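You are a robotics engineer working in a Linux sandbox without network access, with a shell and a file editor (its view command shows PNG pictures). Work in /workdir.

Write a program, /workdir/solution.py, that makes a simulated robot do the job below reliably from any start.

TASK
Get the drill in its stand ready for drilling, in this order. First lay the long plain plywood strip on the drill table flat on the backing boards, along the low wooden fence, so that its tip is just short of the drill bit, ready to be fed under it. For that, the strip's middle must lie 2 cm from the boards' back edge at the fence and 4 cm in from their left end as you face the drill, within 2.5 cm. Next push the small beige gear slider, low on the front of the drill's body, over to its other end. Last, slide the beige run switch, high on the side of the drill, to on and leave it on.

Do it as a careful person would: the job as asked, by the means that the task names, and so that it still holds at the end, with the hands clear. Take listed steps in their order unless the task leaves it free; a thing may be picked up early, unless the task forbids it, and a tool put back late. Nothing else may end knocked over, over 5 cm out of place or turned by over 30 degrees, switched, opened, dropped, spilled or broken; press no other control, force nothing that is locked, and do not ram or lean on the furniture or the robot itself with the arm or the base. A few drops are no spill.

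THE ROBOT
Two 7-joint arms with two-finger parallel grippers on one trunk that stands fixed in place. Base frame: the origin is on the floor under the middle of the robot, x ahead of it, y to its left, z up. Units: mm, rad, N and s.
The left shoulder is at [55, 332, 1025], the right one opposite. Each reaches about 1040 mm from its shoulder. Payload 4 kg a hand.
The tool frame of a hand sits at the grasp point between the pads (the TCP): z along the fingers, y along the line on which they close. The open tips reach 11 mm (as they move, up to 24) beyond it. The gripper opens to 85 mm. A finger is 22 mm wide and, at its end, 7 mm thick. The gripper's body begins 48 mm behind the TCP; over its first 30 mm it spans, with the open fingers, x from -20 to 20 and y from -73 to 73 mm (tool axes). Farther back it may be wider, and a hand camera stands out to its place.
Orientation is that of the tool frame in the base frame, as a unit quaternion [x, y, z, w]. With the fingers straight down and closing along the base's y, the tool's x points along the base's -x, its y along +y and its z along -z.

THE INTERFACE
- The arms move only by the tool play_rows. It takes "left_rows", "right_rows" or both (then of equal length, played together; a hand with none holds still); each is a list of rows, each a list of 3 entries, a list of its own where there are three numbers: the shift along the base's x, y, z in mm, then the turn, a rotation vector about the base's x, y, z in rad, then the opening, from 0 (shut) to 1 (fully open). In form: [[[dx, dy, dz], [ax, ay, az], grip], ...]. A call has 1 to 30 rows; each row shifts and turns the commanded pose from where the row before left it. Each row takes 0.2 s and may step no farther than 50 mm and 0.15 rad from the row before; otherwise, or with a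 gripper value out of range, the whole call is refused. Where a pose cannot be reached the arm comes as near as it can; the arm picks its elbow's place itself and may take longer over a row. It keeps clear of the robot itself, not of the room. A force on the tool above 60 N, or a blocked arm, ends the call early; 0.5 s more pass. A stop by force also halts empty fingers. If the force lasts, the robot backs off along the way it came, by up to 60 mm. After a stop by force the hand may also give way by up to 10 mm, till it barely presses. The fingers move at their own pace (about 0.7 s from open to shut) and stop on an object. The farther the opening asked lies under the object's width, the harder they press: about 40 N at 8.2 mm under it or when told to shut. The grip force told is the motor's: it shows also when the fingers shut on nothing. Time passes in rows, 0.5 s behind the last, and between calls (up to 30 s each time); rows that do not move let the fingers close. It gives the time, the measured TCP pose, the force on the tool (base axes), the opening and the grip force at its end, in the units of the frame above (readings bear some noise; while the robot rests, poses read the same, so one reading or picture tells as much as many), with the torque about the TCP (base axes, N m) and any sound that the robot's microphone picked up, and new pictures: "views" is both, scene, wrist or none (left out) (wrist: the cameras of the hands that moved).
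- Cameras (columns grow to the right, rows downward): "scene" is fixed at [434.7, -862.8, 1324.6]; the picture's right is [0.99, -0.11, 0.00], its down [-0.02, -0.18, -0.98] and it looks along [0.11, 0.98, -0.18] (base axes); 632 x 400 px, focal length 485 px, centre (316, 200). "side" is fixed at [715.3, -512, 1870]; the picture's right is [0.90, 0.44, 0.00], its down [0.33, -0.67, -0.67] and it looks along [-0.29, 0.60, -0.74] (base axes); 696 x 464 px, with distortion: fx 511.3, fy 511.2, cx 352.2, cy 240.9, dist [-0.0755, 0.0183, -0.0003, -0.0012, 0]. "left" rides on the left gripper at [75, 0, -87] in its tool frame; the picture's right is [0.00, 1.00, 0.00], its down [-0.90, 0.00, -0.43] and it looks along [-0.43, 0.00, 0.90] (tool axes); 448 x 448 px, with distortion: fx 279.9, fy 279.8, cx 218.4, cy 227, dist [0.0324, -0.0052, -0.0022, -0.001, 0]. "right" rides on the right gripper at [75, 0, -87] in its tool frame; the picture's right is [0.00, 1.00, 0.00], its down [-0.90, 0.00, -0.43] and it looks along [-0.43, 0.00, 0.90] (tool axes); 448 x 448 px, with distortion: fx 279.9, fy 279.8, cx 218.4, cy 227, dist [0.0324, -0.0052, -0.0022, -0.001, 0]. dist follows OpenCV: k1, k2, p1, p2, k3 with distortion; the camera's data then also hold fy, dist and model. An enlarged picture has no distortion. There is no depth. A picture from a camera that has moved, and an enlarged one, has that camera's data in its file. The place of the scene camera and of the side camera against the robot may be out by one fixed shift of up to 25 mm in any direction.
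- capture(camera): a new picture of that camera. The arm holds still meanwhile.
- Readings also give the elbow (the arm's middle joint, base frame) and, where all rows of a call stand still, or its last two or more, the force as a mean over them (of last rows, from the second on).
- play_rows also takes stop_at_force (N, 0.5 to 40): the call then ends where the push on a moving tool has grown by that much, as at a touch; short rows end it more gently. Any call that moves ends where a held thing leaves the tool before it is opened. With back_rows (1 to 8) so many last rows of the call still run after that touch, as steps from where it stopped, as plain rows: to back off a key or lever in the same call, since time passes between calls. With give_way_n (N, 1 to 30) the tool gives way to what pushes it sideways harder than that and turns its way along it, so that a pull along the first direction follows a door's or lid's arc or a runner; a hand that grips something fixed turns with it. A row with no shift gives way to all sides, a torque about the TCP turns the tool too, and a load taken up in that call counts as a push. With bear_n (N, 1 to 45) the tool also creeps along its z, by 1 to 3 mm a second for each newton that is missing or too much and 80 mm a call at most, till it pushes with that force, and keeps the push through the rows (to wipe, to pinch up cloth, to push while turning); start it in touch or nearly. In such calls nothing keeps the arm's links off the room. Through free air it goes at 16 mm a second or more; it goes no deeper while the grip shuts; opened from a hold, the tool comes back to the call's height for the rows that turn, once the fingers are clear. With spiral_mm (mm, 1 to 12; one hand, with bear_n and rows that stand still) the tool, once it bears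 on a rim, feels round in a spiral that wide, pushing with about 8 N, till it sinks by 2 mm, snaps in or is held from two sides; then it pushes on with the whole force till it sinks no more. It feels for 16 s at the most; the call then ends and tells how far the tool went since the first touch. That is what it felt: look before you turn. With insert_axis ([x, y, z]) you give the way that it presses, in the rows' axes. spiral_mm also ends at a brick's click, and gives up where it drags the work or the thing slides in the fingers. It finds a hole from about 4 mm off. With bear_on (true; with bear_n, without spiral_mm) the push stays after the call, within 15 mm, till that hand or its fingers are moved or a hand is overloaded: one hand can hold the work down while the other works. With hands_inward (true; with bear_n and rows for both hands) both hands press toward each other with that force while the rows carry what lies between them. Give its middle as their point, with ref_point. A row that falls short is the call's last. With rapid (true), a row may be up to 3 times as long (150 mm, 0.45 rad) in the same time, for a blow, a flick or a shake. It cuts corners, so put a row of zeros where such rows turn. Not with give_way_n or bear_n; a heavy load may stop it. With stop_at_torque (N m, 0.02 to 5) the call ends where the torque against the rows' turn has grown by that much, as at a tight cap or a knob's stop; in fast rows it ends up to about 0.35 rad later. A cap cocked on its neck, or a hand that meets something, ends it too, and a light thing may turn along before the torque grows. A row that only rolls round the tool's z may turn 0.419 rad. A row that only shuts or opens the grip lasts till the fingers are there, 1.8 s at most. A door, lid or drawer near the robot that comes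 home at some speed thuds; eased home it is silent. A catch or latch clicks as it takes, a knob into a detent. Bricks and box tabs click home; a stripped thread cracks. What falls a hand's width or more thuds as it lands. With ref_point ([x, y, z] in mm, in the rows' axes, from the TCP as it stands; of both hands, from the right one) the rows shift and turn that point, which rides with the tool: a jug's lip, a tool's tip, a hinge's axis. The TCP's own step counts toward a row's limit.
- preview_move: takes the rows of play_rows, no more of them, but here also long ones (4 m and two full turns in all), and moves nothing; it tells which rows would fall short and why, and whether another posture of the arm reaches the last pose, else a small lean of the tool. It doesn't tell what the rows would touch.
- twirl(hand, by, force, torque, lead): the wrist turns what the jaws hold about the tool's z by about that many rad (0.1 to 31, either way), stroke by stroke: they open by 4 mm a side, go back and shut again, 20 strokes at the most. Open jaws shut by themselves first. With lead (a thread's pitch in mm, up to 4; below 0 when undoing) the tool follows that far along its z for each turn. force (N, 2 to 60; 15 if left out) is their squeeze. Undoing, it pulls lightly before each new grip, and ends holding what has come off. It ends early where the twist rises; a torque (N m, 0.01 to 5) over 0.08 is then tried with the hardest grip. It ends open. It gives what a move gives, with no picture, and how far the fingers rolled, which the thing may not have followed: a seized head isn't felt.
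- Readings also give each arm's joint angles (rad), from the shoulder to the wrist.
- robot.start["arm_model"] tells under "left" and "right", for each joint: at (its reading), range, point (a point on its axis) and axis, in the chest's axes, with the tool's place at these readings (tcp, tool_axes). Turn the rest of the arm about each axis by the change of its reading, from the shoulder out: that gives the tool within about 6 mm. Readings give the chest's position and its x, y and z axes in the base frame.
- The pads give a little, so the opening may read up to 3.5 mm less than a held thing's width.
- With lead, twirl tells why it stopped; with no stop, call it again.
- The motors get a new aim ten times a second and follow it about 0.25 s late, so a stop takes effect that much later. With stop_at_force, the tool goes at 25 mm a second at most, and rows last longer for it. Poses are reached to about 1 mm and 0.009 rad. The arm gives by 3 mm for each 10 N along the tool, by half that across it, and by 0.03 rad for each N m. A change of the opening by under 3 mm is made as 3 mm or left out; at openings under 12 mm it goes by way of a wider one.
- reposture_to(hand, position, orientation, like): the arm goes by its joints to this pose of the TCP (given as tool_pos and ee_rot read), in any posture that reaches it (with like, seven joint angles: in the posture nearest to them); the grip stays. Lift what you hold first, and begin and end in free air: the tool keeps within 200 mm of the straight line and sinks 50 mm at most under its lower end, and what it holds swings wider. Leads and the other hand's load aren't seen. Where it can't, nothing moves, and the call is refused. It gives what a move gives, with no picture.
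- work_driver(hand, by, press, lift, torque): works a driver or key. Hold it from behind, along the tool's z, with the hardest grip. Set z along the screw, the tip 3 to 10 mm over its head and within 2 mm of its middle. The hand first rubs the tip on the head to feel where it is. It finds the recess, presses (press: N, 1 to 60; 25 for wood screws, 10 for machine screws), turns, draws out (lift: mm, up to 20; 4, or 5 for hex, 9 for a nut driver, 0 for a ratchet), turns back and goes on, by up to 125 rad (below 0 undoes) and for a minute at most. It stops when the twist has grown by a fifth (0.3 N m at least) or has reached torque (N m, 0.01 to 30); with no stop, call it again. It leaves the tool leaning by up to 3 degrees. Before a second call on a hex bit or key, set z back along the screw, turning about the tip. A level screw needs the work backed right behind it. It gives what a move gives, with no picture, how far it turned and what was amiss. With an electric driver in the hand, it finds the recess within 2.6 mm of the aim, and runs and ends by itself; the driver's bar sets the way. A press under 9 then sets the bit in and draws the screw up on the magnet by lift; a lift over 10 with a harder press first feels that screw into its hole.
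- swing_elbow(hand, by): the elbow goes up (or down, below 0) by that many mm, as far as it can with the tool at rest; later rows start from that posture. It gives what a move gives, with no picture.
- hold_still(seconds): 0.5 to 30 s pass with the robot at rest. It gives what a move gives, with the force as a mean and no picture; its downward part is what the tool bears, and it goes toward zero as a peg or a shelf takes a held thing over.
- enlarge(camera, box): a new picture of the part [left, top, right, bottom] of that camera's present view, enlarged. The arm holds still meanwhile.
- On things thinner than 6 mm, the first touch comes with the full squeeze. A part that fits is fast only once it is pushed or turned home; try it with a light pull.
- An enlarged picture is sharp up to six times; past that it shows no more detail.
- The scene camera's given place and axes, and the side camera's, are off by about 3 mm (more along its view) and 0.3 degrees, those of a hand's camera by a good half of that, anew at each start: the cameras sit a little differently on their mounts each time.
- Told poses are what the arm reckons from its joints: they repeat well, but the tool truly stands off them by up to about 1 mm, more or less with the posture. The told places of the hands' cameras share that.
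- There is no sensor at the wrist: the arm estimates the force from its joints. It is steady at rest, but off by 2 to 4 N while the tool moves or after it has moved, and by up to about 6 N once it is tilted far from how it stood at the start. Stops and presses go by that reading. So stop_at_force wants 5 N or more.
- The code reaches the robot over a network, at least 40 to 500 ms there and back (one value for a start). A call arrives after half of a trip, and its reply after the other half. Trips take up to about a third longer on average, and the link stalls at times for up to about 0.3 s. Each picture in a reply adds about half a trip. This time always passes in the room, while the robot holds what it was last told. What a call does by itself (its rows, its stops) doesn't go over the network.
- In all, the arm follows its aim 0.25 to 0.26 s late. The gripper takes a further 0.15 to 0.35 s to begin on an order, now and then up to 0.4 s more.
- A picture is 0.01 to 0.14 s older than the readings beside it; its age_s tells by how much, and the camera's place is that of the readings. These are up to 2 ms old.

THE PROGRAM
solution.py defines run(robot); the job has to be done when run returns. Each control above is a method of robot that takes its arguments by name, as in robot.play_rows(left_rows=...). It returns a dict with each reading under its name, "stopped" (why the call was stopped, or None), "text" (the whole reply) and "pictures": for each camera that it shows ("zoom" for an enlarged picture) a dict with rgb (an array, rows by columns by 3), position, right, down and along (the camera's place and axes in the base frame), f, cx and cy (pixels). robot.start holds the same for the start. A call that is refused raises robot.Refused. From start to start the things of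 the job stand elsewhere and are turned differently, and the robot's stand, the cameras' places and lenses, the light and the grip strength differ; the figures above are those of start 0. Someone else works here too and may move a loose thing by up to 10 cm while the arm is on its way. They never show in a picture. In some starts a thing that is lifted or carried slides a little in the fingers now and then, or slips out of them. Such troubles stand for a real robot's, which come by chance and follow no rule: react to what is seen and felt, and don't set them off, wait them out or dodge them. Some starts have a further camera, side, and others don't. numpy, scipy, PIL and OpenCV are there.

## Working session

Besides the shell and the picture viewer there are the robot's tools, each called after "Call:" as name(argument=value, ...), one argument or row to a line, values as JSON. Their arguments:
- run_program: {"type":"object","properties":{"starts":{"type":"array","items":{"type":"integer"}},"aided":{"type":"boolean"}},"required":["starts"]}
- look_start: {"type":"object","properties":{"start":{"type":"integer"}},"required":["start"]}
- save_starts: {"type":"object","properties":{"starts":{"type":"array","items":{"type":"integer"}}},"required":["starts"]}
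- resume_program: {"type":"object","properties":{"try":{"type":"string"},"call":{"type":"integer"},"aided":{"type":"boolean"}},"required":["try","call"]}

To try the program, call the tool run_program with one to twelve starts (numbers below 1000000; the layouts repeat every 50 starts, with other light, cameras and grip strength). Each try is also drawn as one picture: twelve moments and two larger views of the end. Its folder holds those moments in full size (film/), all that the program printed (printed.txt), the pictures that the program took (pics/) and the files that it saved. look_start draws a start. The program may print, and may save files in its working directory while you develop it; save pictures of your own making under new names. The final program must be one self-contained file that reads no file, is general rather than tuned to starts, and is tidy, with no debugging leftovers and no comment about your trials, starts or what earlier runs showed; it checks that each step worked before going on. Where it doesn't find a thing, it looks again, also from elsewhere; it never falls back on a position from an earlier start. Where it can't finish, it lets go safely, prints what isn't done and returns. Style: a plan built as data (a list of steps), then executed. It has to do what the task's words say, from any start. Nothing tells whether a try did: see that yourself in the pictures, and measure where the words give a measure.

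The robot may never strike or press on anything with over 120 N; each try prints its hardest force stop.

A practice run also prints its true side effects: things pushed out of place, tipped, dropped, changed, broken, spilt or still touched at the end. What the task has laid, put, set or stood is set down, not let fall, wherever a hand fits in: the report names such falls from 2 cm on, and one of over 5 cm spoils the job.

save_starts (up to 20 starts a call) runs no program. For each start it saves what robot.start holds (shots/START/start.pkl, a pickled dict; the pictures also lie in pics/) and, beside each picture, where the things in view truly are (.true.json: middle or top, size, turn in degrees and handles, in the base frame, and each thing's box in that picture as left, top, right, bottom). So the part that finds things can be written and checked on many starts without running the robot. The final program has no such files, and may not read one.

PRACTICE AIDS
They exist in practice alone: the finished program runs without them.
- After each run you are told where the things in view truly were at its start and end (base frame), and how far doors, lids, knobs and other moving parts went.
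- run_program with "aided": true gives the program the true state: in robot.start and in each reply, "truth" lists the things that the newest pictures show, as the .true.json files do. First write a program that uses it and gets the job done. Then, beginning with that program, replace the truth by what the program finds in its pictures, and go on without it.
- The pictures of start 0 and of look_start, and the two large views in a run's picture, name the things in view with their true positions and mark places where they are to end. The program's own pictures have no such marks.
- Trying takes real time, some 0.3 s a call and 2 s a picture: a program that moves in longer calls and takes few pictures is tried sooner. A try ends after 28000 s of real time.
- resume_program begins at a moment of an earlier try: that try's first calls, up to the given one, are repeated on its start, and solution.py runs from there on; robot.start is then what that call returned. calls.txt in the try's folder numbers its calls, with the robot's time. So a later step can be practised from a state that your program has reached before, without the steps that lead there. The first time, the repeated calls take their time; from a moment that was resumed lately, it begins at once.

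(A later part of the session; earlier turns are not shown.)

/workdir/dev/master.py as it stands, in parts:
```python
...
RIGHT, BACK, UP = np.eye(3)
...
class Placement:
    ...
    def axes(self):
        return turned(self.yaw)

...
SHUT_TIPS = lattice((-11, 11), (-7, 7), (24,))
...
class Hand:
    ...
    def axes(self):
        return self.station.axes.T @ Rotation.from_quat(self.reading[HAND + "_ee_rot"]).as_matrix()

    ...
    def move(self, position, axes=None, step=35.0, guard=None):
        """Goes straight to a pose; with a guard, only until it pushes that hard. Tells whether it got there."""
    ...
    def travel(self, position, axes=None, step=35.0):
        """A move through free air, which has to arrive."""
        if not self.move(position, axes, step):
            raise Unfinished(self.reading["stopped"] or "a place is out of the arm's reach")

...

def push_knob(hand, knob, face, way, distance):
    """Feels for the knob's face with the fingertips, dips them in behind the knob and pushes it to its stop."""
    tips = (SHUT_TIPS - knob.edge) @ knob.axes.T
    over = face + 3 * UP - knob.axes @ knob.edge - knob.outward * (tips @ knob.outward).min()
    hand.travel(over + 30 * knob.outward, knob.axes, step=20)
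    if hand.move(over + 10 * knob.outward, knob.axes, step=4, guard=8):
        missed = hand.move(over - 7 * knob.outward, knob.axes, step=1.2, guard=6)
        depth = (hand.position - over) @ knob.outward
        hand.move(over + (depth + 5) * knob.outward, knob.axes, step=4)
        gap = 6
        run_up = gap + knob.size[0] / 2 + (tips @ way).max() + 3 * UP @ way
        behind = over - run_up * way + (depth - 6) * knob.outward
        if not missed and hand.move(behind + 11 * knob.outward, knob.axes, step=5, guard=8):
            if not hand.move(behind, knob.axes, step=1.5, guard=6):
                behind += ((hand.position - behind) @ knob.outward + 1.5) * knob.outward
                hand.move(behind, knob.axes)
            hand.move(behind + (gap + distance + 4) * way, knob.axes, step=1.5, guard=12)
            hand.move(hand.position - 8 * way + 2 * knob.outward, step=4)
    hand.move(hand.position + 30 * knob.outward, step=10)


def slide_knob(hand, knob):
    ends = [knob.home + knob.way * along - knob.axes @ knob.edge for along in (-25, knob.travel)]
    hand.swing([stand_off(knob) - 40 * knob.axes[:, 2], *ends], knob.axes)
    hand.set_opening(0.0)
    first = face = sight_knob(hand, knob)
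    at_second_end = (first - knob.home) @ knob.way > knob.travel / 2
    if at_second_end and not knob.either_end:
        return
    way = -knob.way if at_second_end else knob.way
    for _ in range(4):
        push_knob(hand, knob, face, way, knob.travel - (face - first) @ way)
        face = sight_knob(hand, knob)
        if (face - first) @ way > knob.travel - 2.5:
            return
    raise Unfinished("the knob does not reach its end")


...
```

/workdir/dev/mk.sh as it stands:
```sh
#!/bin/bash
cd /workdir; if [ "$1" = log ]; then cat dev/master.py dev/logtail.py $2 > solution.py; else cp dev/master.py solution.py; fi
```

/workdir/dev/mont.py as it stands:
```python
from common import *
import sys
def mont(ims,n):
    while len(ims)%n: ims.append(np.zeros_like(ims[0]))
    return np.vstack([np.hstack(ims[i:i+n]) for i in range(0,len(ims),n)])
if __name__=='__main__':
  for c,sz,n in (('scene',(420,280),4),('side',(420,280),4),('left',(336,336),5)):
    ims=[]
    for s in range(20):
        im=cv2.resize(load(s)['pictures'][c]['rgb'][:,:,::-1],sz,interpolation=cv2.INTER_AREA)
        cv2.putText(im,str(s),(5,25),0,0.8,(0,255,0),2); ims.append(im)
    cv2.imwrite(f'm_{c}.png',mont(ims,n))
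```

```bash
cd /workdir; cat > dev/summ2.py <<'E'
import sys,re,glob
for d in sorted(glob.glob('/workdir/runs/'+sys.argv[1]+'*')):
    L=open(d+'/log.txt').read().split('\n'); out=[]
    for l in L:
        w=l.split()
        if not w: continue
        if w[0]=='station': out.append('S'+w[1])
        elif w[0] in('strip','near'): out.append(w[0][0]+' '.join(w[1:]) if w[0]=='strip' else 'n'+w[-2])
        elif w[0]=='knob': out.append('k'+''.join(re.sub(' +',',',' '.join(w[1:]))))
        elif w[0]=='REFUSED': out.append('REFUSED')
        elif w[0]=='grip': out.append('g'+w[1])
        elif w[0]=='move':
            if 'stopped' in l or 'short' in l:
                m=re.search(r'err (\[.*?\]) g (\S+)',l); out.append('!%s:%s'%(m.group(2),re.sub(' +',',',m.group(1).replace('[ ','['))))
            if 'heard' in l: out.append('*'+l.split('heard: ')[1])
    print(d.split('/')[-1],*out)
E
python dev/summ2.py 015
```

```text
015_start42 S5.2 S7.4 s(-147.0 -99.5 -0.20) 0.68 0.47 g-25.0 n0.53 n0.54 S6.2 s(-280.0 -3.0 0.00) 0.69 0.40 k[,3.,-1.5] !6:[4.3,-6.5,0.3] !12:[-0.4,0.2,-8.,] *click k[25.,-2.] k[-2.,1.5] !6:[-3.4,-2.2,0.7] *click k[13.5,1.5]
015_start43 S6.4 S6.7 s(-147.0 -99.0 -0.20) 0.67 0.47 g-25.0 n0.55 n0.55 S5.7 s(-279.0 -3.0 -0.20) 0.69 0.41 k[,0.5,-0.5] !6:[3.5,-6.2,0.6] !12:[0.7,-0.5,-5.8] *click k[22.,0.] k[-0.5,-0.5] !6:[-6.4,-3.8,-0.2] *click k[15.,-1.]
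015_start44 S3.8 S5.3 S7.4 s(-149.0 -98.5 -0.40) 0.66 0.48 g-25.0 n0.53 n0.51 S6.3 s(-279.2 -3.4 0.40) 0.68 0.40 k[2.5,1.5] !6:[2.7,-4.9,-0.8] !12:[-0.1,0.5,-8.3] *click k[24.,2.] k[-0.5,0.,] !6:[-4.9,-2.8,0.8] *click k[15.5,0.5]
015_start45 S7.0 S6.9 s(-148.0 -99.5 -0.40) 0.73 0.48 g-25.0 n0.54 n0.52 S6.1 s(-279.0 -2.5 -0.20) 0.73 0.41 k[1.5,0.,] !6:[2.2,-6.4,-0.5] !12:[-0.2,0.3,-6.3] *click k[23.,0.] k[-0.5,1.,] !6:[-6.2,-2.5,0.2] *click k[15.,0.5]
015_start46 S6.5 S6.3 s(-147.0 -100.0 0.00) 0.68 0.46 g-25.0 n0.57 n0.55 S6.2 s(-277.0 -5.5 0.20) 0.69 0.40 k[,2.5,-0.5] !6:[2.9,-6.,-0.3] !12:[-0.5,-0.5,-7.3] *click k[24.,-0.5] k[-2.5,0.,] !6:[-3.1,-1.7,0.1] *click k[13.,0.]
015_start47 S6.8 S7.2 s(-148.0 -99.0 -0.20) 0.75 0.49 g-25.0 n0.63 n0.56 S7.2 s(-280.0 0.0 -0.40) 0.74 0.41 k[,1.5,-1.5] !6:[4.2,-8.7,-0.3] !12:[0.2,0.2,-6.8] *click k[23.5,-1.5] k[-2.5,1.,] !6:[-5.5,-2.5,-0.2] *click k[13.,1.]
```

Call:
run_program(
  starts=[5,2,12,13,20,35],
)

```text
start 5: the program ran to its end; ended at 119 s after 61 calls; force stops 0; side effects: none; picture: runs/016_start5/film.png
truly, at the start (base frame, mm): plywood strip middle [325.0, 594.0, 850.0], turned -12.0 degrees; support board middle [253.0, 662.0, 834.0], turned -12.0 degrees; gear slider middle [500.0, 619.0, 1091.0], slid to -0.0 (shut 0.0, open 22.0); electric drill middle [478.0, 709.0, 1120.0], slid to -0.0 (shut 0.0, open 48.0); chuck sleeve middle [490.0, 660.0, 990.0], turned to 0.0 degrees (shut 0.0, open 180.0); drill chuck middle [490.0, 660.0, 981.0], turned to 0.0 degrees (shut 0.0, open 360.0); drill bit middle [490.0, 660.0, 920.0], turned -45.0 degrees; drill carriage middle [504.0, 851.0, 1035.0], slid to -0.0 (shut 0.0, open 27.0); boom crank middle [440.0, 927.0, 978.0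], turned to -0.0 degrees (shut 0.0, open 280.0); feed lever middle [577.0, 803.0, 1098.0], turned to -0.0 degrees (shut 0.0, open 100.0); drill fence middle [501.0, 727.0, 852.0], slid to 0.0 (shut 0.0, open 20.0); backing board middle [494.0, 611.0, 834.0], turned -12.0 degrees
truly, at the end (base frame, mm): plywood strip middle [217.0, 715.0, 850.0], turned -12.0 degrees; support board middle [253.0, 662.0, 834.0], turned -12.0 degrees; gear slider middle [500.0, 619.0, 1113.0], slid to 22.0 (shut 0.0, open 22.0); drill run switch middle [448.0, 674.0, 1236.0], slid to 16.0 (shut 0.0, open 16.0); drill trigger middle [473.0, 727.0, 1243.0], slid to -0.0 (shut 0.0, open 7.0); electric drill middle [478.0, 709.0, 1120.0], slid to -0.0 (shut 0.0, open 48.0); orange clamp lever middle [435.0, 799.0, 1104.0], turned to -0.0 degrees (shut 0.0, open 80.0); chuck sleeve middle [490.0, 660.0, 990.0], turned to 0.0 degrees (shut 0.0, open 180.0); drill chuck middle [490.0, 660.0, 981.0], turned to 0.0 degrees (shut 0.0, open 360.0); feed lever middle [577.0, 803.0, 1098.0], turned to -0.0 degrees (shut 0.0, open 100.0); drill carriage middle [504.0, 851.0, 1035.0], slid to -0.0 (shut 0.0, open 27.0); drill bit middle [490.0, 660.0, 920.0], turned -45.0 degrees; clamp trigger middle [617.0, 672.0, 999.0], turned to -0.0 degrees (shut 0.0, open 14.0)
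truly, parts that move: gear slider slides from 0 (shut) to 22 (open) mm: -0 at the start, -0 to 22 on the way, 22 at the end; electric drill slides from 0 (shut) to 48 (open) mm: -0 at the start, -0 to -0 on the way, -0 at the end; chuck sleeve turns from 0 (shut) to 180 (open) degrees: 0 at the start, 0 to 0 on the way, 0 at the end; drill chuck turns from 0 (shut) to 360 (open) degrees: 0 at the start, 0 to 0 on the way, 0 at the end; drill carriage slides from 0 (shut) to 27 (open) mm: -0 at the start, -0 to -0 on the way, -0 at the end; boom crank turns from 0 (shut) to 280 (open) degrees: -0 at the start, -0 to -0 on the way, -0 at the end; feed lever turns from 0 (shut) to 100 (open) degrees: -0 at the start, -0 to -0 on the way, -0 at the end; drill fence slides from 0 (shut) to 20 (open) mm: 0 at the start, 0 to 0 on the way, 0 at the end
Done: the strip lies along the fence, the gear slider is at its other end and the drill is on.

start 2: the program ran to its end; ended at 149 s after 75 calls; force stops 0; side effects: none; picture: runs/016_start2/film.png
truly, at the start (base frame, mm): plywood strip middle [325.0, 594.0, 850.0], turned -12.0 degrees; support board middle [253.0, 662.0, 834.0], turned -12.0 degrees; gear slider middle [500.0, 619.0, 1091.0], slid to -0.0 (shut 0.0, open 22.0); drill run switch middle [452.0, 658.0, 1236.0], slid to 0.0 (shut 0.0, open 16.0); electric drill middle [478.0, 709.0, 1120.0], slid to -0.0 (shut 0.0, open 48.0); chuck sleeve middle [490.0, 660.0, 990.0], turned to 0.0 degrees (shut 0.0, open 180.0); drill chuck middle [490.0, 660.0, 981.0], turned to 0.0 degrees (shut 0.0, open 360.0); drill bit middle [490.0, 660.0, 920.0], turned -45.0 degrees; drill carriage middle [504.0, 851.0, 1035.0], slid to -0.0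 (shut 0.0, open 27.0); boom crank middle [440.0, 927.0, 978.0], turned to -0.0 degrees (shut 0.0, open 280.0); feed lever middle [577.0, 803.0, 1098.0], turned to -0.0 degrees (shut 0.0, open 100.0); drill fence middle [501.0, 727.0, 852.0], slid to 0.0 (shut 0.0, open 20.0); backing board middle [494.0, 611.0, 834.0], turned -12.0 degrees
truly, at the end (base frame, mm): plywood strip middle [217.0, 714.0, 850.0], turned -12.0 degrees; support board middle [253.0, 662.0, 834.0], turned -12.0 degrees; gear slider middle [500.0, 619.0, 1113.0], slid to 22.0 (shut 0.0, open 22.0); drill run switch middle [448.0, 674.0, 1236.0], slid to 16.0 (shut 0.0, open 16.0); drill trigger middle [473.0, 727.0, 1243.0], slid to -0.0 (shut 0.0, open 7.0); electric drill middle [478.0, 709.0, 1120.0], slid to -0.0 (shut 0.0, open 48.0); orange clamp lever middle [435.0, 799.0, 1104.0], turned to -0.0 degrees (shut 0.0, open 80.0); chuck sleeve middle [490.0, 660.0, 990.0], turned to 0.0 degrees (shut 0.0, open 180.0); drill chuck middle [490.0, 660.0, 981.0], turned to 0.0 degrees (shut 0.0, open 360.0); feed lever middle [577.0, 803.0, 1098.0], turned to -0.0 degrees (shut 0.0, open 100.0); drill carriage middle [504.0, 851.0, 1035.0], slid to -0.0 (shut 0.0, open 27.0); drill bit middle [490.0, 660.0, 920.0], turned -45.0 degrees; clamp trigger middle [617.0, 672.0, 999.0], turned to -0.0 degrees (shut 0.0, open 14.0)
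truly, parts that move: gear slider slides from 0 (shut) to 22 (open) mm: -0 at the start, -0 to 22 on the way, 22 at the end; drill run switch slides from 0 (shut) to 16 (open) mm: 0 at the start, 0 to 16 on the way, 16 at the end; electric drill slides from 0 (shut) to 48 (open) mm: -0 at the start, -0 to -0 on the way, -0 at the end; chuck sleeve turns from 0 (shut) to 180 (open) degrees: 0 at the start, 0 to 0 on the way, 0 at the end; drill chuck turns from 0 (shut) to 360 (open) degrees: 0 at the start, 0 to 0 on the way, 0 at the end; drill carriage slides from 0 (shut) to 27 (open) mm: -0 at the start, -0 to -0 on the way, -0 at the end; boom crank turns from 0 (shut) to 280 (open) degrees: -0 at the start, -0 to -0 on the way, -0 at the end; feed lever turns from 0 (shut) to 100 (open) degrees: -0 at the start, -0 to -0 on the way, -0 at the end
Done: the strip lies along the fence, the gear slider is at its other end and the drill is on.

start 12: the program ran to its end; ended at 125 s after 61 calls; force stops 0; side effects: none; picture: runs/016_start12/film.png
truly, at the start (base frame, mm): plywood strip middle [600.0, 240.0, 850.0], turned -57.0 degrees; support board middle [597.0, 339.0, 834.0], turned -57.0 degrees; gear slider middle [741.0, 134.0, 1091.0], slid to -0.0 (shut 0.0, open 22.0); drill run switch middle [735.0, 196.0, 1236.0], slid to 0.0 (shut 0.0, open 16.0); electric drill middle [789.0, 213.0, 1120.0], slid to -0.0 (shut 0.0, open 48.0); chuck sleeve middle [763.0, 170.0, 990.0], turned to 0.0 degrees (shut 0.0, open 180.0); drill chuck middle [763.0, 170.0, 981.0], turned to 0.0 degrees (shut 0.0, open 360.0)
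truly, at the end (base frame, mm): plywood strip middle [606.0, 402.0, 850.0], turned -57.0 degrees; support board middle [597.0, 339.0, 834.0], turned -57.0 degrees; gear slider middle [741.0, 134.0, 1113.0], slid to 22.0 (shut 0.0, open 22.0); drill run switch middle [744.0, 209.0, 1236.0], slid to 16.0 (shut 0.0, open 16.0); drill trigger middle [798.0, 229.0, 1243.0], slid to -0.0 (shut 0.0, open 7.0); electric drill middle [789.0, 213.0, 1120.0], slid to -0.0 (shut 0.0, open 48.0); orange clamp lever middle [822.0, 307.0, 1104.0], turned to -0.0 degrees (shut 0.0, open 80.0); chuck sleeve middle [763.0, 170.0, 990.0], turned to 0.0 degrees (shut 0.0, open 180.0); drill chuck middle [763.0, 170.0, 981.0], turned to 0.0 degrees (shut 0.0, open 360.0); feed lever middle [926.0, 209.0, 1098.0], turned to -0.0 degrees (shut 0.0, open 100.0); drill carriage middle [909.0, 295.0, 1035.0], slid to -0.0 (shut 0.0, open 27.0); drill bit middle [763.0, 170.0, 920.0], turned -90.0 degrees; clamp trigger middle [861.0, 89.0, 999.0], turned to -0.0 degrees (shut 0.0, open 14.0)
truly, parts that move: gear slider slides from 0 (shut) to 22 (open) mm: -0 at the start, -0 to 22 on the way, 22 at the end; drill run switch slides from 0 (shut) to 16 (open) mm: 0 at the start, 0 to 16 on the way, 16 at the end; electric drill slides from 0 (shut) to 48 (open) mm: -0 at the start, -0 to -0 on the way, -0 at the end; chuck sleeve turns from 0 (shut) to 180 (open) degrees: 0 at the start, 0 to 0 on the way, 0 at the end; drill chuck turns from 0 (shut) to 360 (open) degrees: 0 at the start, 0 to 0 on the way, 0 at the end; orange clamp lever turns from 0 (shut) to 80 (open) degrees: -0 at the start, -0 to -0 on the way, -0 at the end; drill trigger slides from 0 (shut) to 7 (open) mm: -0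 at the start, -0 to -0 on the way, -0 at the end; boom crank turns from 0 (shut) to 280 (open) degrees: -0 at the start, -0 to -0 on the way, -0 at the end
Done: the strip lies along the fence, the gear slider is at its other end and the drill is on.

start 13: the program ran to its end; ended at 125 s after 62 calls; force stops 0; side effects: none; picture: runs/016_start13/film.png
truly, at the start (base frame, mm): plywood strip middle [600.0, 240.0, 850.0], turned -57.0 degrees; support board middle [597.0, 339.0, 834.0], turned -57.0 degrees; gear slider middle [741.0, 134.0, 1091.0], slid to -0.0 (shut 0.0, open 22.0); electric drill middle [789.0, 213.0, 1120.0], slid to -0.0 (shut 0.0, open 48.0); chuck sleeve middle [763.0, 170.0, 990.0], turned to 0.0 degrees (shut 0.0, open 180.0); drill chuck middle [763.0, 170.0, 981.0], turned to 0.0 degrees (shut 0.0, open 360.0)
truly, at the end (base frame, mm): plywood strip middle [606.0, 402.0, 850.0], turned -57.0 degrees; support board middle [597.0, 339.0, 834.0], turned -57.0 degrees; gear slider middle [741.0, 134.0, 1091.0], slid to -0.0 (shut 0.0, open 22.0); drill run switch middle [735.0, 196.0, 1236.0], slid to 0.0 (shut 0.0, open 16.0); chuck sleeve middle [763.0, 170.0, 990.0], turned to 0.0 degrees (shut 0.0, open 180.0); drill chuck middle [763.0, 170.0, 981.0], turned to 0.0 degrees (shut 0.0, open 360.0); electric drill middle [789.0, 213.0, 1120.0], slid to -0.0 (shut 0.0, open 48.0); clamp trigger middle [861.0, 89.0, 999.0], turned to -0.0 degrees (shut 0.0, open 14.0); drill bit middle [763.0, 170.0, 920.0], turned -90.0 degrees; bar clamp middle [870.0, 95.0, 898.0], turned -57.0 degrees; backing board middle [732.0, 133.0, 834.0], turned -57.0 degrees; stop block middle [815.0, 98.0, 863.0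], turned -57.0 degrees; clamp jaw middle [873.0, 97.0, 934.0], slid to 50.2 (shut 0.0, open 100.0); clamp release button middle [908.0, 120.0, 937.0], slid to -0.0 (shut 0.0, open 4.0); orange clamp lever middle [822.0, 307.0, 1104.0], turned to -0.0 degrees (shut 0.0, open 80.0); feed lever middle [926.0, 209.0, 1098.0], turned to -0.0 degrees (shut 0.0, open 100.0)
truly, parts that move: gear slider slides from 0 (shut) to 22 (open) mm: -0 at the start, -0 to -0 on the way, -0 at the end; electric drill slides from 0 (shut) to 48 (open) mm: -0 at the start, -0 to -0 on the way, -0 at the end; chuck sleeve turns from 0 (shut) to 180 (open) degrees: 0 at the start, 0 to 0 on the way, 0 at the end; drill chuck turns from 0 (shut) to 360 (open) degrees: 0 at the start, 0 to 0 on the way, 0 at the end; clear case lid turns from 0 (shut) to 120 (open) degrees: 0 at the start, 0 to 0 on the way, 0 at the end; orange clamp lever turns from 0 (shut) to 80 (open) degrees: -0 at the start, -0 to -0 on the way, -0 at the end; sander switch slides from 0 (shut) to 12 (open) mm: 0 at the start, 0 to 0 on the way, 0 at the end; boom crank turns from 0 (shut) to 280 (open) degrees: -0 at the start, -0 to -0 on the way, -0 at the end
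Not done (the knob does not reach its end): push the gear slider to its other end; slide the run switch to on.

start 20: the program ran to its end; ended at 120 s after 62 calls; force stops 0; side effects: none; picture: runs/016_start20/film.png
truly, at the start (base frame, mm): plywood strip middle [600.0, 190.0, 850.0], turned -57.0 degrees; support board middle [597.0, 289.0, 834.0], turned -57.0 degrees; gear slider middle [741.0, 84.0, 1091.0], slid to -0.0 (shut 0.0, open 22.0); wooden roller middle [40.0, 510.0, 910.0], turned -31.0 degrees; wooden roller middle [80.0, 575.0, 910.0], turned -21.0 degrees; electric drill middle [789.0, 163.0, 1120.0], slid to -0.0 (shut 0.0, open 48.0)
truly, at the end (base frame, mm): plywood strip middle [609.0, 351.0, 850.0], turned -57.0 degrees; support board middle [597.0, 289.0, 834.0], turned -57.0 degrees; gear slider middle [741.0, 84.0, 1113.0], slid to 22.0 (shut 0.0, open 22.0); drill run switch middle [744.0, 159.0, 1236.0], slid to 16.0 (shut 0.0, open 16.0); drill trigger middle [798.0, 179.0, 1243.0], slid to -0.0 (shut 0.0, open 7.0); electric drill middle [789.0, 163.0, 1120.0], slid to -0.0 (shut 0.0, open 48.0); orange clamp lever middle [822.0, 257.0, 1104.0], turned to -0.0 degrees (shut 0.0, open 80.0); chuck sleeve middle [763.0, 120.0, 990.0], turned to 0.0 degrees (shut 0.0, open 180.0); drill chuck middle [763.0, 120.0, 981.0], turned to 0.0 degrees (shut 0.0, open 360.0); feed lever middle [926.0, 159.0, 1098.0], turned to -0.0 degrees (shut 0.0, open 100.0); drill carriage middle [909.0, 245.0, 1035.0], slid to -0.0 (shut 0.0, open 27.0); drill bit middle [763.0, 120.0, 920.0], turned -90.0 degrees; clamp trigger middle [861.0, 39.0, 999.0], turned to -0.0 degrees (shut 0.0, open 14.0)
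truly, parts that move: gear slider slides from 0 (shut) to 22 (open) mm: -0 at the start, -0 to 22 on the way, 22 at the end; electric drill slides from 0 (shut) to 48 (open) mm: -0 at the start, -0 to -0 on the way, -0 at the end; sander switch slides from 0 (shut) to 12 (open) mm: 0 at the start, 0 to 0 on the way, 0 at the end; drill trigger slides from 0 (shut) to 7 (open) mm: -0 at the start, -0 to -0 on the way, -0 at the end; orange clamp lever turns from 0 (shut) to 80 (open) degrees: -0 at the start, -0 to -0 on the way, -0 at the end; boom crank turns from 0 (shut) to 280 (open) degrees: -0 at the start, -0 to -0 on the way, -0 at the end; chuck sleeve turns from 0 (shut) to 180 (open) degrees: 0 at the start, 0 to 0 on the way, 0 at the end; drill chuck turns from 0 (shut) to 360 (open) degrees: 0 at the start, 0 to 0 on the way, 0 at the end
Done: the strip lies along the fence, the gear slider is at its other end and the drill is on.

start 35: the program ran to its end; ended at 120 s after 64 calls; force stops 0; side effects: none; picture: runs/016_start35/film.png
truly, at the start (base frame, mm): plywood strip middle [600.0, 190.0, 850.0], turned -57.0 degrees; support board middle [597.0, 289.0, 834.0], turned -57.0 degrees; gear slider middle [741.0, 84.0, 1091.0], slid to -0.0 (shut 0.0, open 22.0); clear case lid middle [188.0, 696.0, 1015.0], turned to 0.0 degrees (shut 0.0, open 120.0); dowel pin middle [214.0, 708.0, 998.0], turned 0.0 degrees; wooden roller middle [80.0, 575.0, 910.0], turned -21.0 degrees; electric drill middle [789.0, 163.0, 1120.0], slid to -0.0 (shut 0.0, open 48.0)
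truly, at the end (base frame, mm): plywood strip middle [611.0, 350.0, 850.0], turned -56.0 degrees; support board middle [597.0, 289.0, 834.0], turned -57.0 degrees; gear slider middle [741.0, 84.0, 1113.0], slid to 22.0 (shut 0.0, open 22.0); drill run switch middle [744.0, 159.0, 1236.0], slid to 16.0 (shut 0.0, open 16.0); drill trigger middle [798.0, 179.0, 1243.0], slid to -0.0 (shut 0.0, open 7.0); electric drill middle [789.0, 163.0, 1120.0], slid to -0.0 (shut 0.0, open 48.0); orange clamp lever middle [822.0, 257.0, 1104.0], turned to -0.0 degrees (shut 0.0, open 80.0); chuck sleeve middle [763.0, 120.0, 990.0], turned to 0.0 degrees (shut 0.0, open 180.0); drill chuck middle [763.0, 120.0, 981.0], turned to 0.0 degrees (shut 0.0, open 360.0); feed lever middle [926.0, 159.0, 1098.0], turned to -0.0 degrees (shut 0.0, open 100.0); drill carriage middle [909.0, 245.0, 1035.0], slid to -0.0 (shut 0.0, open 27.0); drill bit middle [763.0, 120.0, 920.0], turned -90.0 degrees; clamp trigger middle [861.0, 39.0, 999.0], turned to -0.0 degrees (shut 0.0, open 14.0)
truly, parts that move: gear slider slides from 0 (shut) to 22 (open) mm: -0 at the start, -0 to 22 on the way, 22 at the end; clear case lid turns from 0 (shut) to 120 (open) degrees: 0 at the start, 0 to 0 on the way, 0 at the end; electric drill slides from 0 (shut) to 48 (open) mm: -0 at the start, -0 to -0 on the way, -0 at the end; sander switch slides from 0 (shut) to 12 (open) mm: 0 at the start, 0 to 0 on the way, 0 at the end; drill trigger slides from 0 (shut) to 7 (open) mm: -0 at the start, -0 to -0 on the way, -0 at the end; orange clamp lever turns from 0 (shut) to 80 (open) degrees: -0 at the start, -0 to -0 on the way, -0 at the end; boom crank turns from 0 (shut) to 280 (open) degrees: -0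 at the start, -0 to -0 on the way, -0 at the end; chuck sleeve turns from 0 (shut) to 180 (open) degrees: 0 at the start, 0 to 0 on the way, 0 at the end
Done: the strip lies along the fence, the gear slider is at its other end and the drill is on.
```

```bash
cd /workdir; python dev/summ2.py 016
```

```text
016_start12 S5.6 S7.2 s(-147.0 -99.5 -0.40) 0.66 0.47 g-25.0 n0.57 n0.56 S6.1 s(-279.0 -5.5 0.20) 0.67 0.40 k[,2.5,-1.,] !6:[3.1,-5.6,-0.1] !12:[-0.3,0.7,-7.7] *click k[24.,-1.5] k[-1.5,0.5] !6:[-2.7,-1.9,0.2] *click k[14.,0.]
016_start13 S5.8 S7.1 s(-147.0 -99.5 -0.40) 0.66 0.47 g-25.0 n0.41 n0.43 S7.4 s(-278.0 -6.0 0.00) 0.69 0.40 k[1.,4.] k[1.,4.] k[1.,3.5] k[1.,4.] k[1.,4.]
016_start2 S8.3 S7.3 s(-149.0 -99.0 -0.40) 0.74 0.47 g-25.0 n0.61 n0.59 !8:[43.6,-16.2,3.1] S7.1 s(-240.8 -59.8 -0.80) 0.70 0.42 g-25.0 n0.57 n0.52 S6.2 s(-279.0 -3.0 -0.20) 0.73 0.41 k[0.,3.] !6:[2.7,-7.3,0.3] !12:[0.6,-0.1,-5.3] *click k[21.5,3.,] k[-1.5,-2.,] !6:[-7.8,-4.1,0.8] *click k[14.5,-1.5]
016_start20 S2.4 S7.3 S7.3 s(-150.0 -99.0 -0.20) 0.69 0.46 g-25.0 n0.61 n0.57 !6:[-0.3,0.3,1.8] S6.1 s(-280.0 -2.5 0.40) 0.68 0.37 k[1.5,4.,] !6:[2.5,-5.2,0.5] *click k[23.5,4.,] k[-1.,-1.5] !6:[-7.9,-3.9,0.7] *click k[15.,-1.5]
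016_start35 S3.3 S3.8 !None:[-0.3,0.1,-1.5] S7.3 S6.9 s(-152.0 -98.5 -0.40) 0.65 0.48 g-25.0 n0.61 n0.52 S6.2 s(-280.0 0.5 0.40) 0.62 0.40 k[,2.,-0.5] !6:[3.1,-6.5,0.4] *click k[24.,-0.5] k[1.,2.] !6:[-6.4,-3.9,-0.2] *click k[17.,1.5]
016_start5 S10.3 S7.3 s(-149.0 -99.0 -0.20) 0.72 0.47 g-25.0 n0.62 n0.58 S6.0 s(-280.0 -2.0 0.00) 0.71 0.41 k[,3.,-1.] !6:[3.2,-5.4,0.2] !12:[-0.5,0.4,-8.1] *click k[25.,-1.] k[-0.5,1.5] !6:[-5.5,-3.1,-0.1] *click k[15.5,1.,]
```

```bash
cd /workdir; awk '/^strip \(-2/{f=1} f' runs/016_start13/log.txt | cut -c1-200 | head -16; grep -n "^station" runs/016_start13/log.txt; echo; head -8 runs/016_start35/log.txt | cut -c1-330; echo; grep -B1 -A4 "g 8 stopped" runs/016_start2/log.txt | cut -c1-220; ls runs/016_start13/pics | grep png
```

```text
strip (-278.0 -6.0 0.00) 0.69 0.40
postures 22 from [ 0.37   0.171  0.831  1.578 -0.126  1.449 -1.679]
swing [1.293, 0.963, 0.525, 1.084, 1.044, 1.511, -1.939] 69.8
 move [  46.2 -203.2 1117.2] err [-0.7  0.2  0.4] g None ok F [-1.3  1.7 -0.8] w 0.0 t 72.9
knob [1. 4.]
 move [  34.3  -96.  1087.1] err [ 0.5  0.1 -0.7] g None ok F [-0.5 -1.1  0. ] w 0.0 t 75.8
 move [  25.5  -78.  1087.1] err [ 0.1  0.2 -0.2] g 8 ok F [-2.5 -0.9 -0.8] w 0.0 t 77.7
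 move [  18.1  -62.7 1087.1] err [ 1.8 -2.7  0.4] g 6 ok F [-2.3 -5.1 -1.2] w 0.0 t 81.4
 move [  21.7  -70.1 1087.1] err [-2.2  3.4 -0.3] g None ok F [-3.  -0.3 -1.1] w 0.0 t 82.5
 move [  32.6  -93.7 1086.8] err [ 0.4 -0.9  0. ] g None ok F [-1.9 -0.3 -0.6] w 0.0 t 83.8
 move [  46.2 -203.2 1117.2] err [-0.4  0.4  0.3] g None ok F [-1.2 -0.7 -1.6] w 0.0 t 85.3
knob [1. 4.]
 move [  34.3  -96.  1087.1] err [ 0.1  0.1 -0.3] g None ok F [-0.8  0.2 -0.8] w 0.0 t 88.2
 move [  25.5  -78.  1087.1] err [ 0.1 -0.2  1.1] g 8 ok F [-1.9 -0.3 -1. ] w 0.0 t 89.8
 move [  18.1  -62.7 1087.1] err [ 1.7 -2.7 -0.6] g 6 ok F [-1.5 -5.   0.4] w 0.0 t 93.5
 move [  21.7  -70.1 1087.1] err [-1.6  3.4 -0.2] g None ok F [-2.1 -0.3  0.2] w 0.0 t 94.6
1:station 5.8 (762.5 168.5 -56.95)
6:station 7.1 (761.5 169.1 -56.85)
23:station 7.4 (761.7 169.3 -56.74)

station 3.3 (763.1 120.2 -57.20)
 move [ 373.8  335.7 1249.6] err [-0.3 -0.4  0.8] g None ok F [-1.3 -1.3 -0.7] w 85.2 t 3.1
station 3.8 (763.4 119.5 -56.86)
 move [ 373.8  335.7 1249.6] err [-0.3  0.1 -1.5] g None ok F [-1.8 -0.3 -1.7] w 85.2 t 6.2 left hand out of reach, approached as far as the arm can: row 5 (row 5: joint 6, 7 at its end (1 is at the shoulder); short by 2.0 mm and 0.052 rad)
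station 7.3 (763.4 119.0 -56.78)
postures 23 from [-2.121 -0.375 -1.358  1.133 -0.415  2.049 -3.067]
swing [-0.335, 0.126, -0.176, 1.587, 0.021, 1.429, -1.993] 15.5
 move [-430.  -20. 1090.] err [-0.4  0.4  0.4] g None ok F [ 0.1 -0.3 -1.3] w 85.2 t 16.8

 move [-174.   -98.8  879. ] err [0.3 0.6 0.3] g 8 ok F [ 1.   0.4 -3.6] w 38.0 t 26.9
 move [-314.8  -45.   879. ] err [ 43.6 -16.2   3.1] g 8 stopped in row 23 (left hand): the force on the tool changed by as much as  F [0.2 0.4 2.7] w 25.2 t 32.3
 move [-272.   -61.1  962.2] err [ 1.2 -1.1 -2.9] g None ok F [ 1.3  1.1 -1.3] w 54.3 t 36.0
 move [-430.  -20. 1090.] err [ 1.3 -0.8 -0.4] g None ok F [ 0.4  0.5 -0.4] w 85.2 t 38.8
 move [-420. -140. 1090.] err [ 0.4  0.4 -0.1] g None ok F [-0.8  2.2 -0.1] w 85.2 t 42.0
station 7.1 (491.1 661.7 -11.57)
000_left.png
000_right.png
000_scene.png
000_side.png
007_left.png
009_left.png
013_left.png
016_left.png
031_left.png
033_left.png
042_left.png
051_left.png
060_left.png
069_left.png
078_left.png
```

```bash
cd /workdir/dev; python - <<'E'
s=open('master.py').read()
old=s[s.index('def push_knob'):s.index('def slide_knob')]
new='''def push_knob(hand, knob, face, way, distance, dip):
    """Feels for the knob's face with the fingertips, dips them in behind the knob and pushes it to its stop."""
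    out, gap = knob.outward, 6
    tips = (SHUT_TIPS - knob.edge) @ knob.axes.T
    over = face + 3 * UP - knob.axes @ knob.edge - out * (tips @ out).min()
    hand.travel(over + 30 * out, knob.axes, step=20)
    hand.move(over + 10 * out, knob.axes, step=4, guard=8)
    if not hand.move(over - 15 * out, knob.axes, step=1.2, guard=6):
        over += out * ((hand.position - over) @ out)
        behind = over - way * (gap + knob.size[0] / 2 + (tips @ way).max() + 3 * UP @ way)
        hand.move(over + 5 * out, knob.axes, step=4)
        hand.move(behind + 5 * out, knob.axes, step=5, guard=8)
        if not hand.move(behind - dip * out, knob.axes, step=1.5, guard=6):
            dip = (behind - hand.position) @ out - 1.5
            hand.move(behind - dip * out, knob.axes)
        hand.move(behind - dip * out + (gap + distance + 4) * way, knob.axes, step=1.5, guard=12)
        hand.move(hand.position - 8 * way + 2 * out, step=4)
    hand.move(hand.position + 30 * out, step=10)


'''
s=s.replace(old,new)
s=s.replace('''    for _ in range(4):
        push_knob(hand, knob, face, way, knob.travel - (face - first) @ way)''','''    for dip in (6, 7.5, 10, 10):
        push_knob(hand, knob, face, way, knob.travel - (face - first) @ way, dip)''')
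open('master.py','w').write(s)
E
./mk.sh log; python show.py /workdir/runs/016_start13 '009_left.png,013_left.png,016_left.png,042_left.png' 400 4; cat show.py | head -20
```

```text
import sys,glob,cv2,numpy as np
from mont import mont
d=sys.argv[1]; pat=sys.argv[2] if len(sys.argv)>2 else '*'; sz=int(sys.argv[3]) if len(sys.argv)>3 else 560; n=int(sys.argv[4]) if len(sys.argv)>4 else 3
fs=sorted(f for p in pat.split(',') for f in glob.glob(f'{d}/pics/{p}.png'))
ims=[]
for f in fs:
    im=cv2.imread(f); k=sz/max(im.shape[:2]); im=cv2.resize(im,None,fx=k,fy=k,interpolation=cv2.INTER_CUBIC if k>1 else cv2.INTER_AREA)
    o=np.zeros((sz,sz,3),np.uint8); o[:im.shape[0],:im.shape[1]]=im[:sz,:sz]
    cv2.putText(o,f.split('/')[-1],(5,20),0,0.6,(0,255,0),2); ims.append(o)
cv2.imwrite('/workdir/dev/show.png',mont(ims,n))Traceback (most recent call last):
  File "/workdir/dev/show.py", line 10, in <module>
    cv2.imwrite('/workdir/dev/show.png',mont(ims,n))
                                        ~~~~^^^^^^^
  File "/workdir/dev/mont.py", line 5, in mont
    return np.vstack([np.hstack(ims[i:i+n]) for i in range(0,len(ims),n)])
           ~~~~~~~~~^^^^^^^^^^^^^^^^^^^^^^^^^^^^^^^^^^^^^^^^^^^^^^^^^^^^^^
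    return _nx.concatenate(arrs, 0, dtype=dtype, casting=casting)
           ~~~~~~~~~~~~~~~^^^^^^^^^^^^^^^^^^^^^^^^^^^^^^^^^^^^^^^
ValueError: need at least one array to concatenate
```

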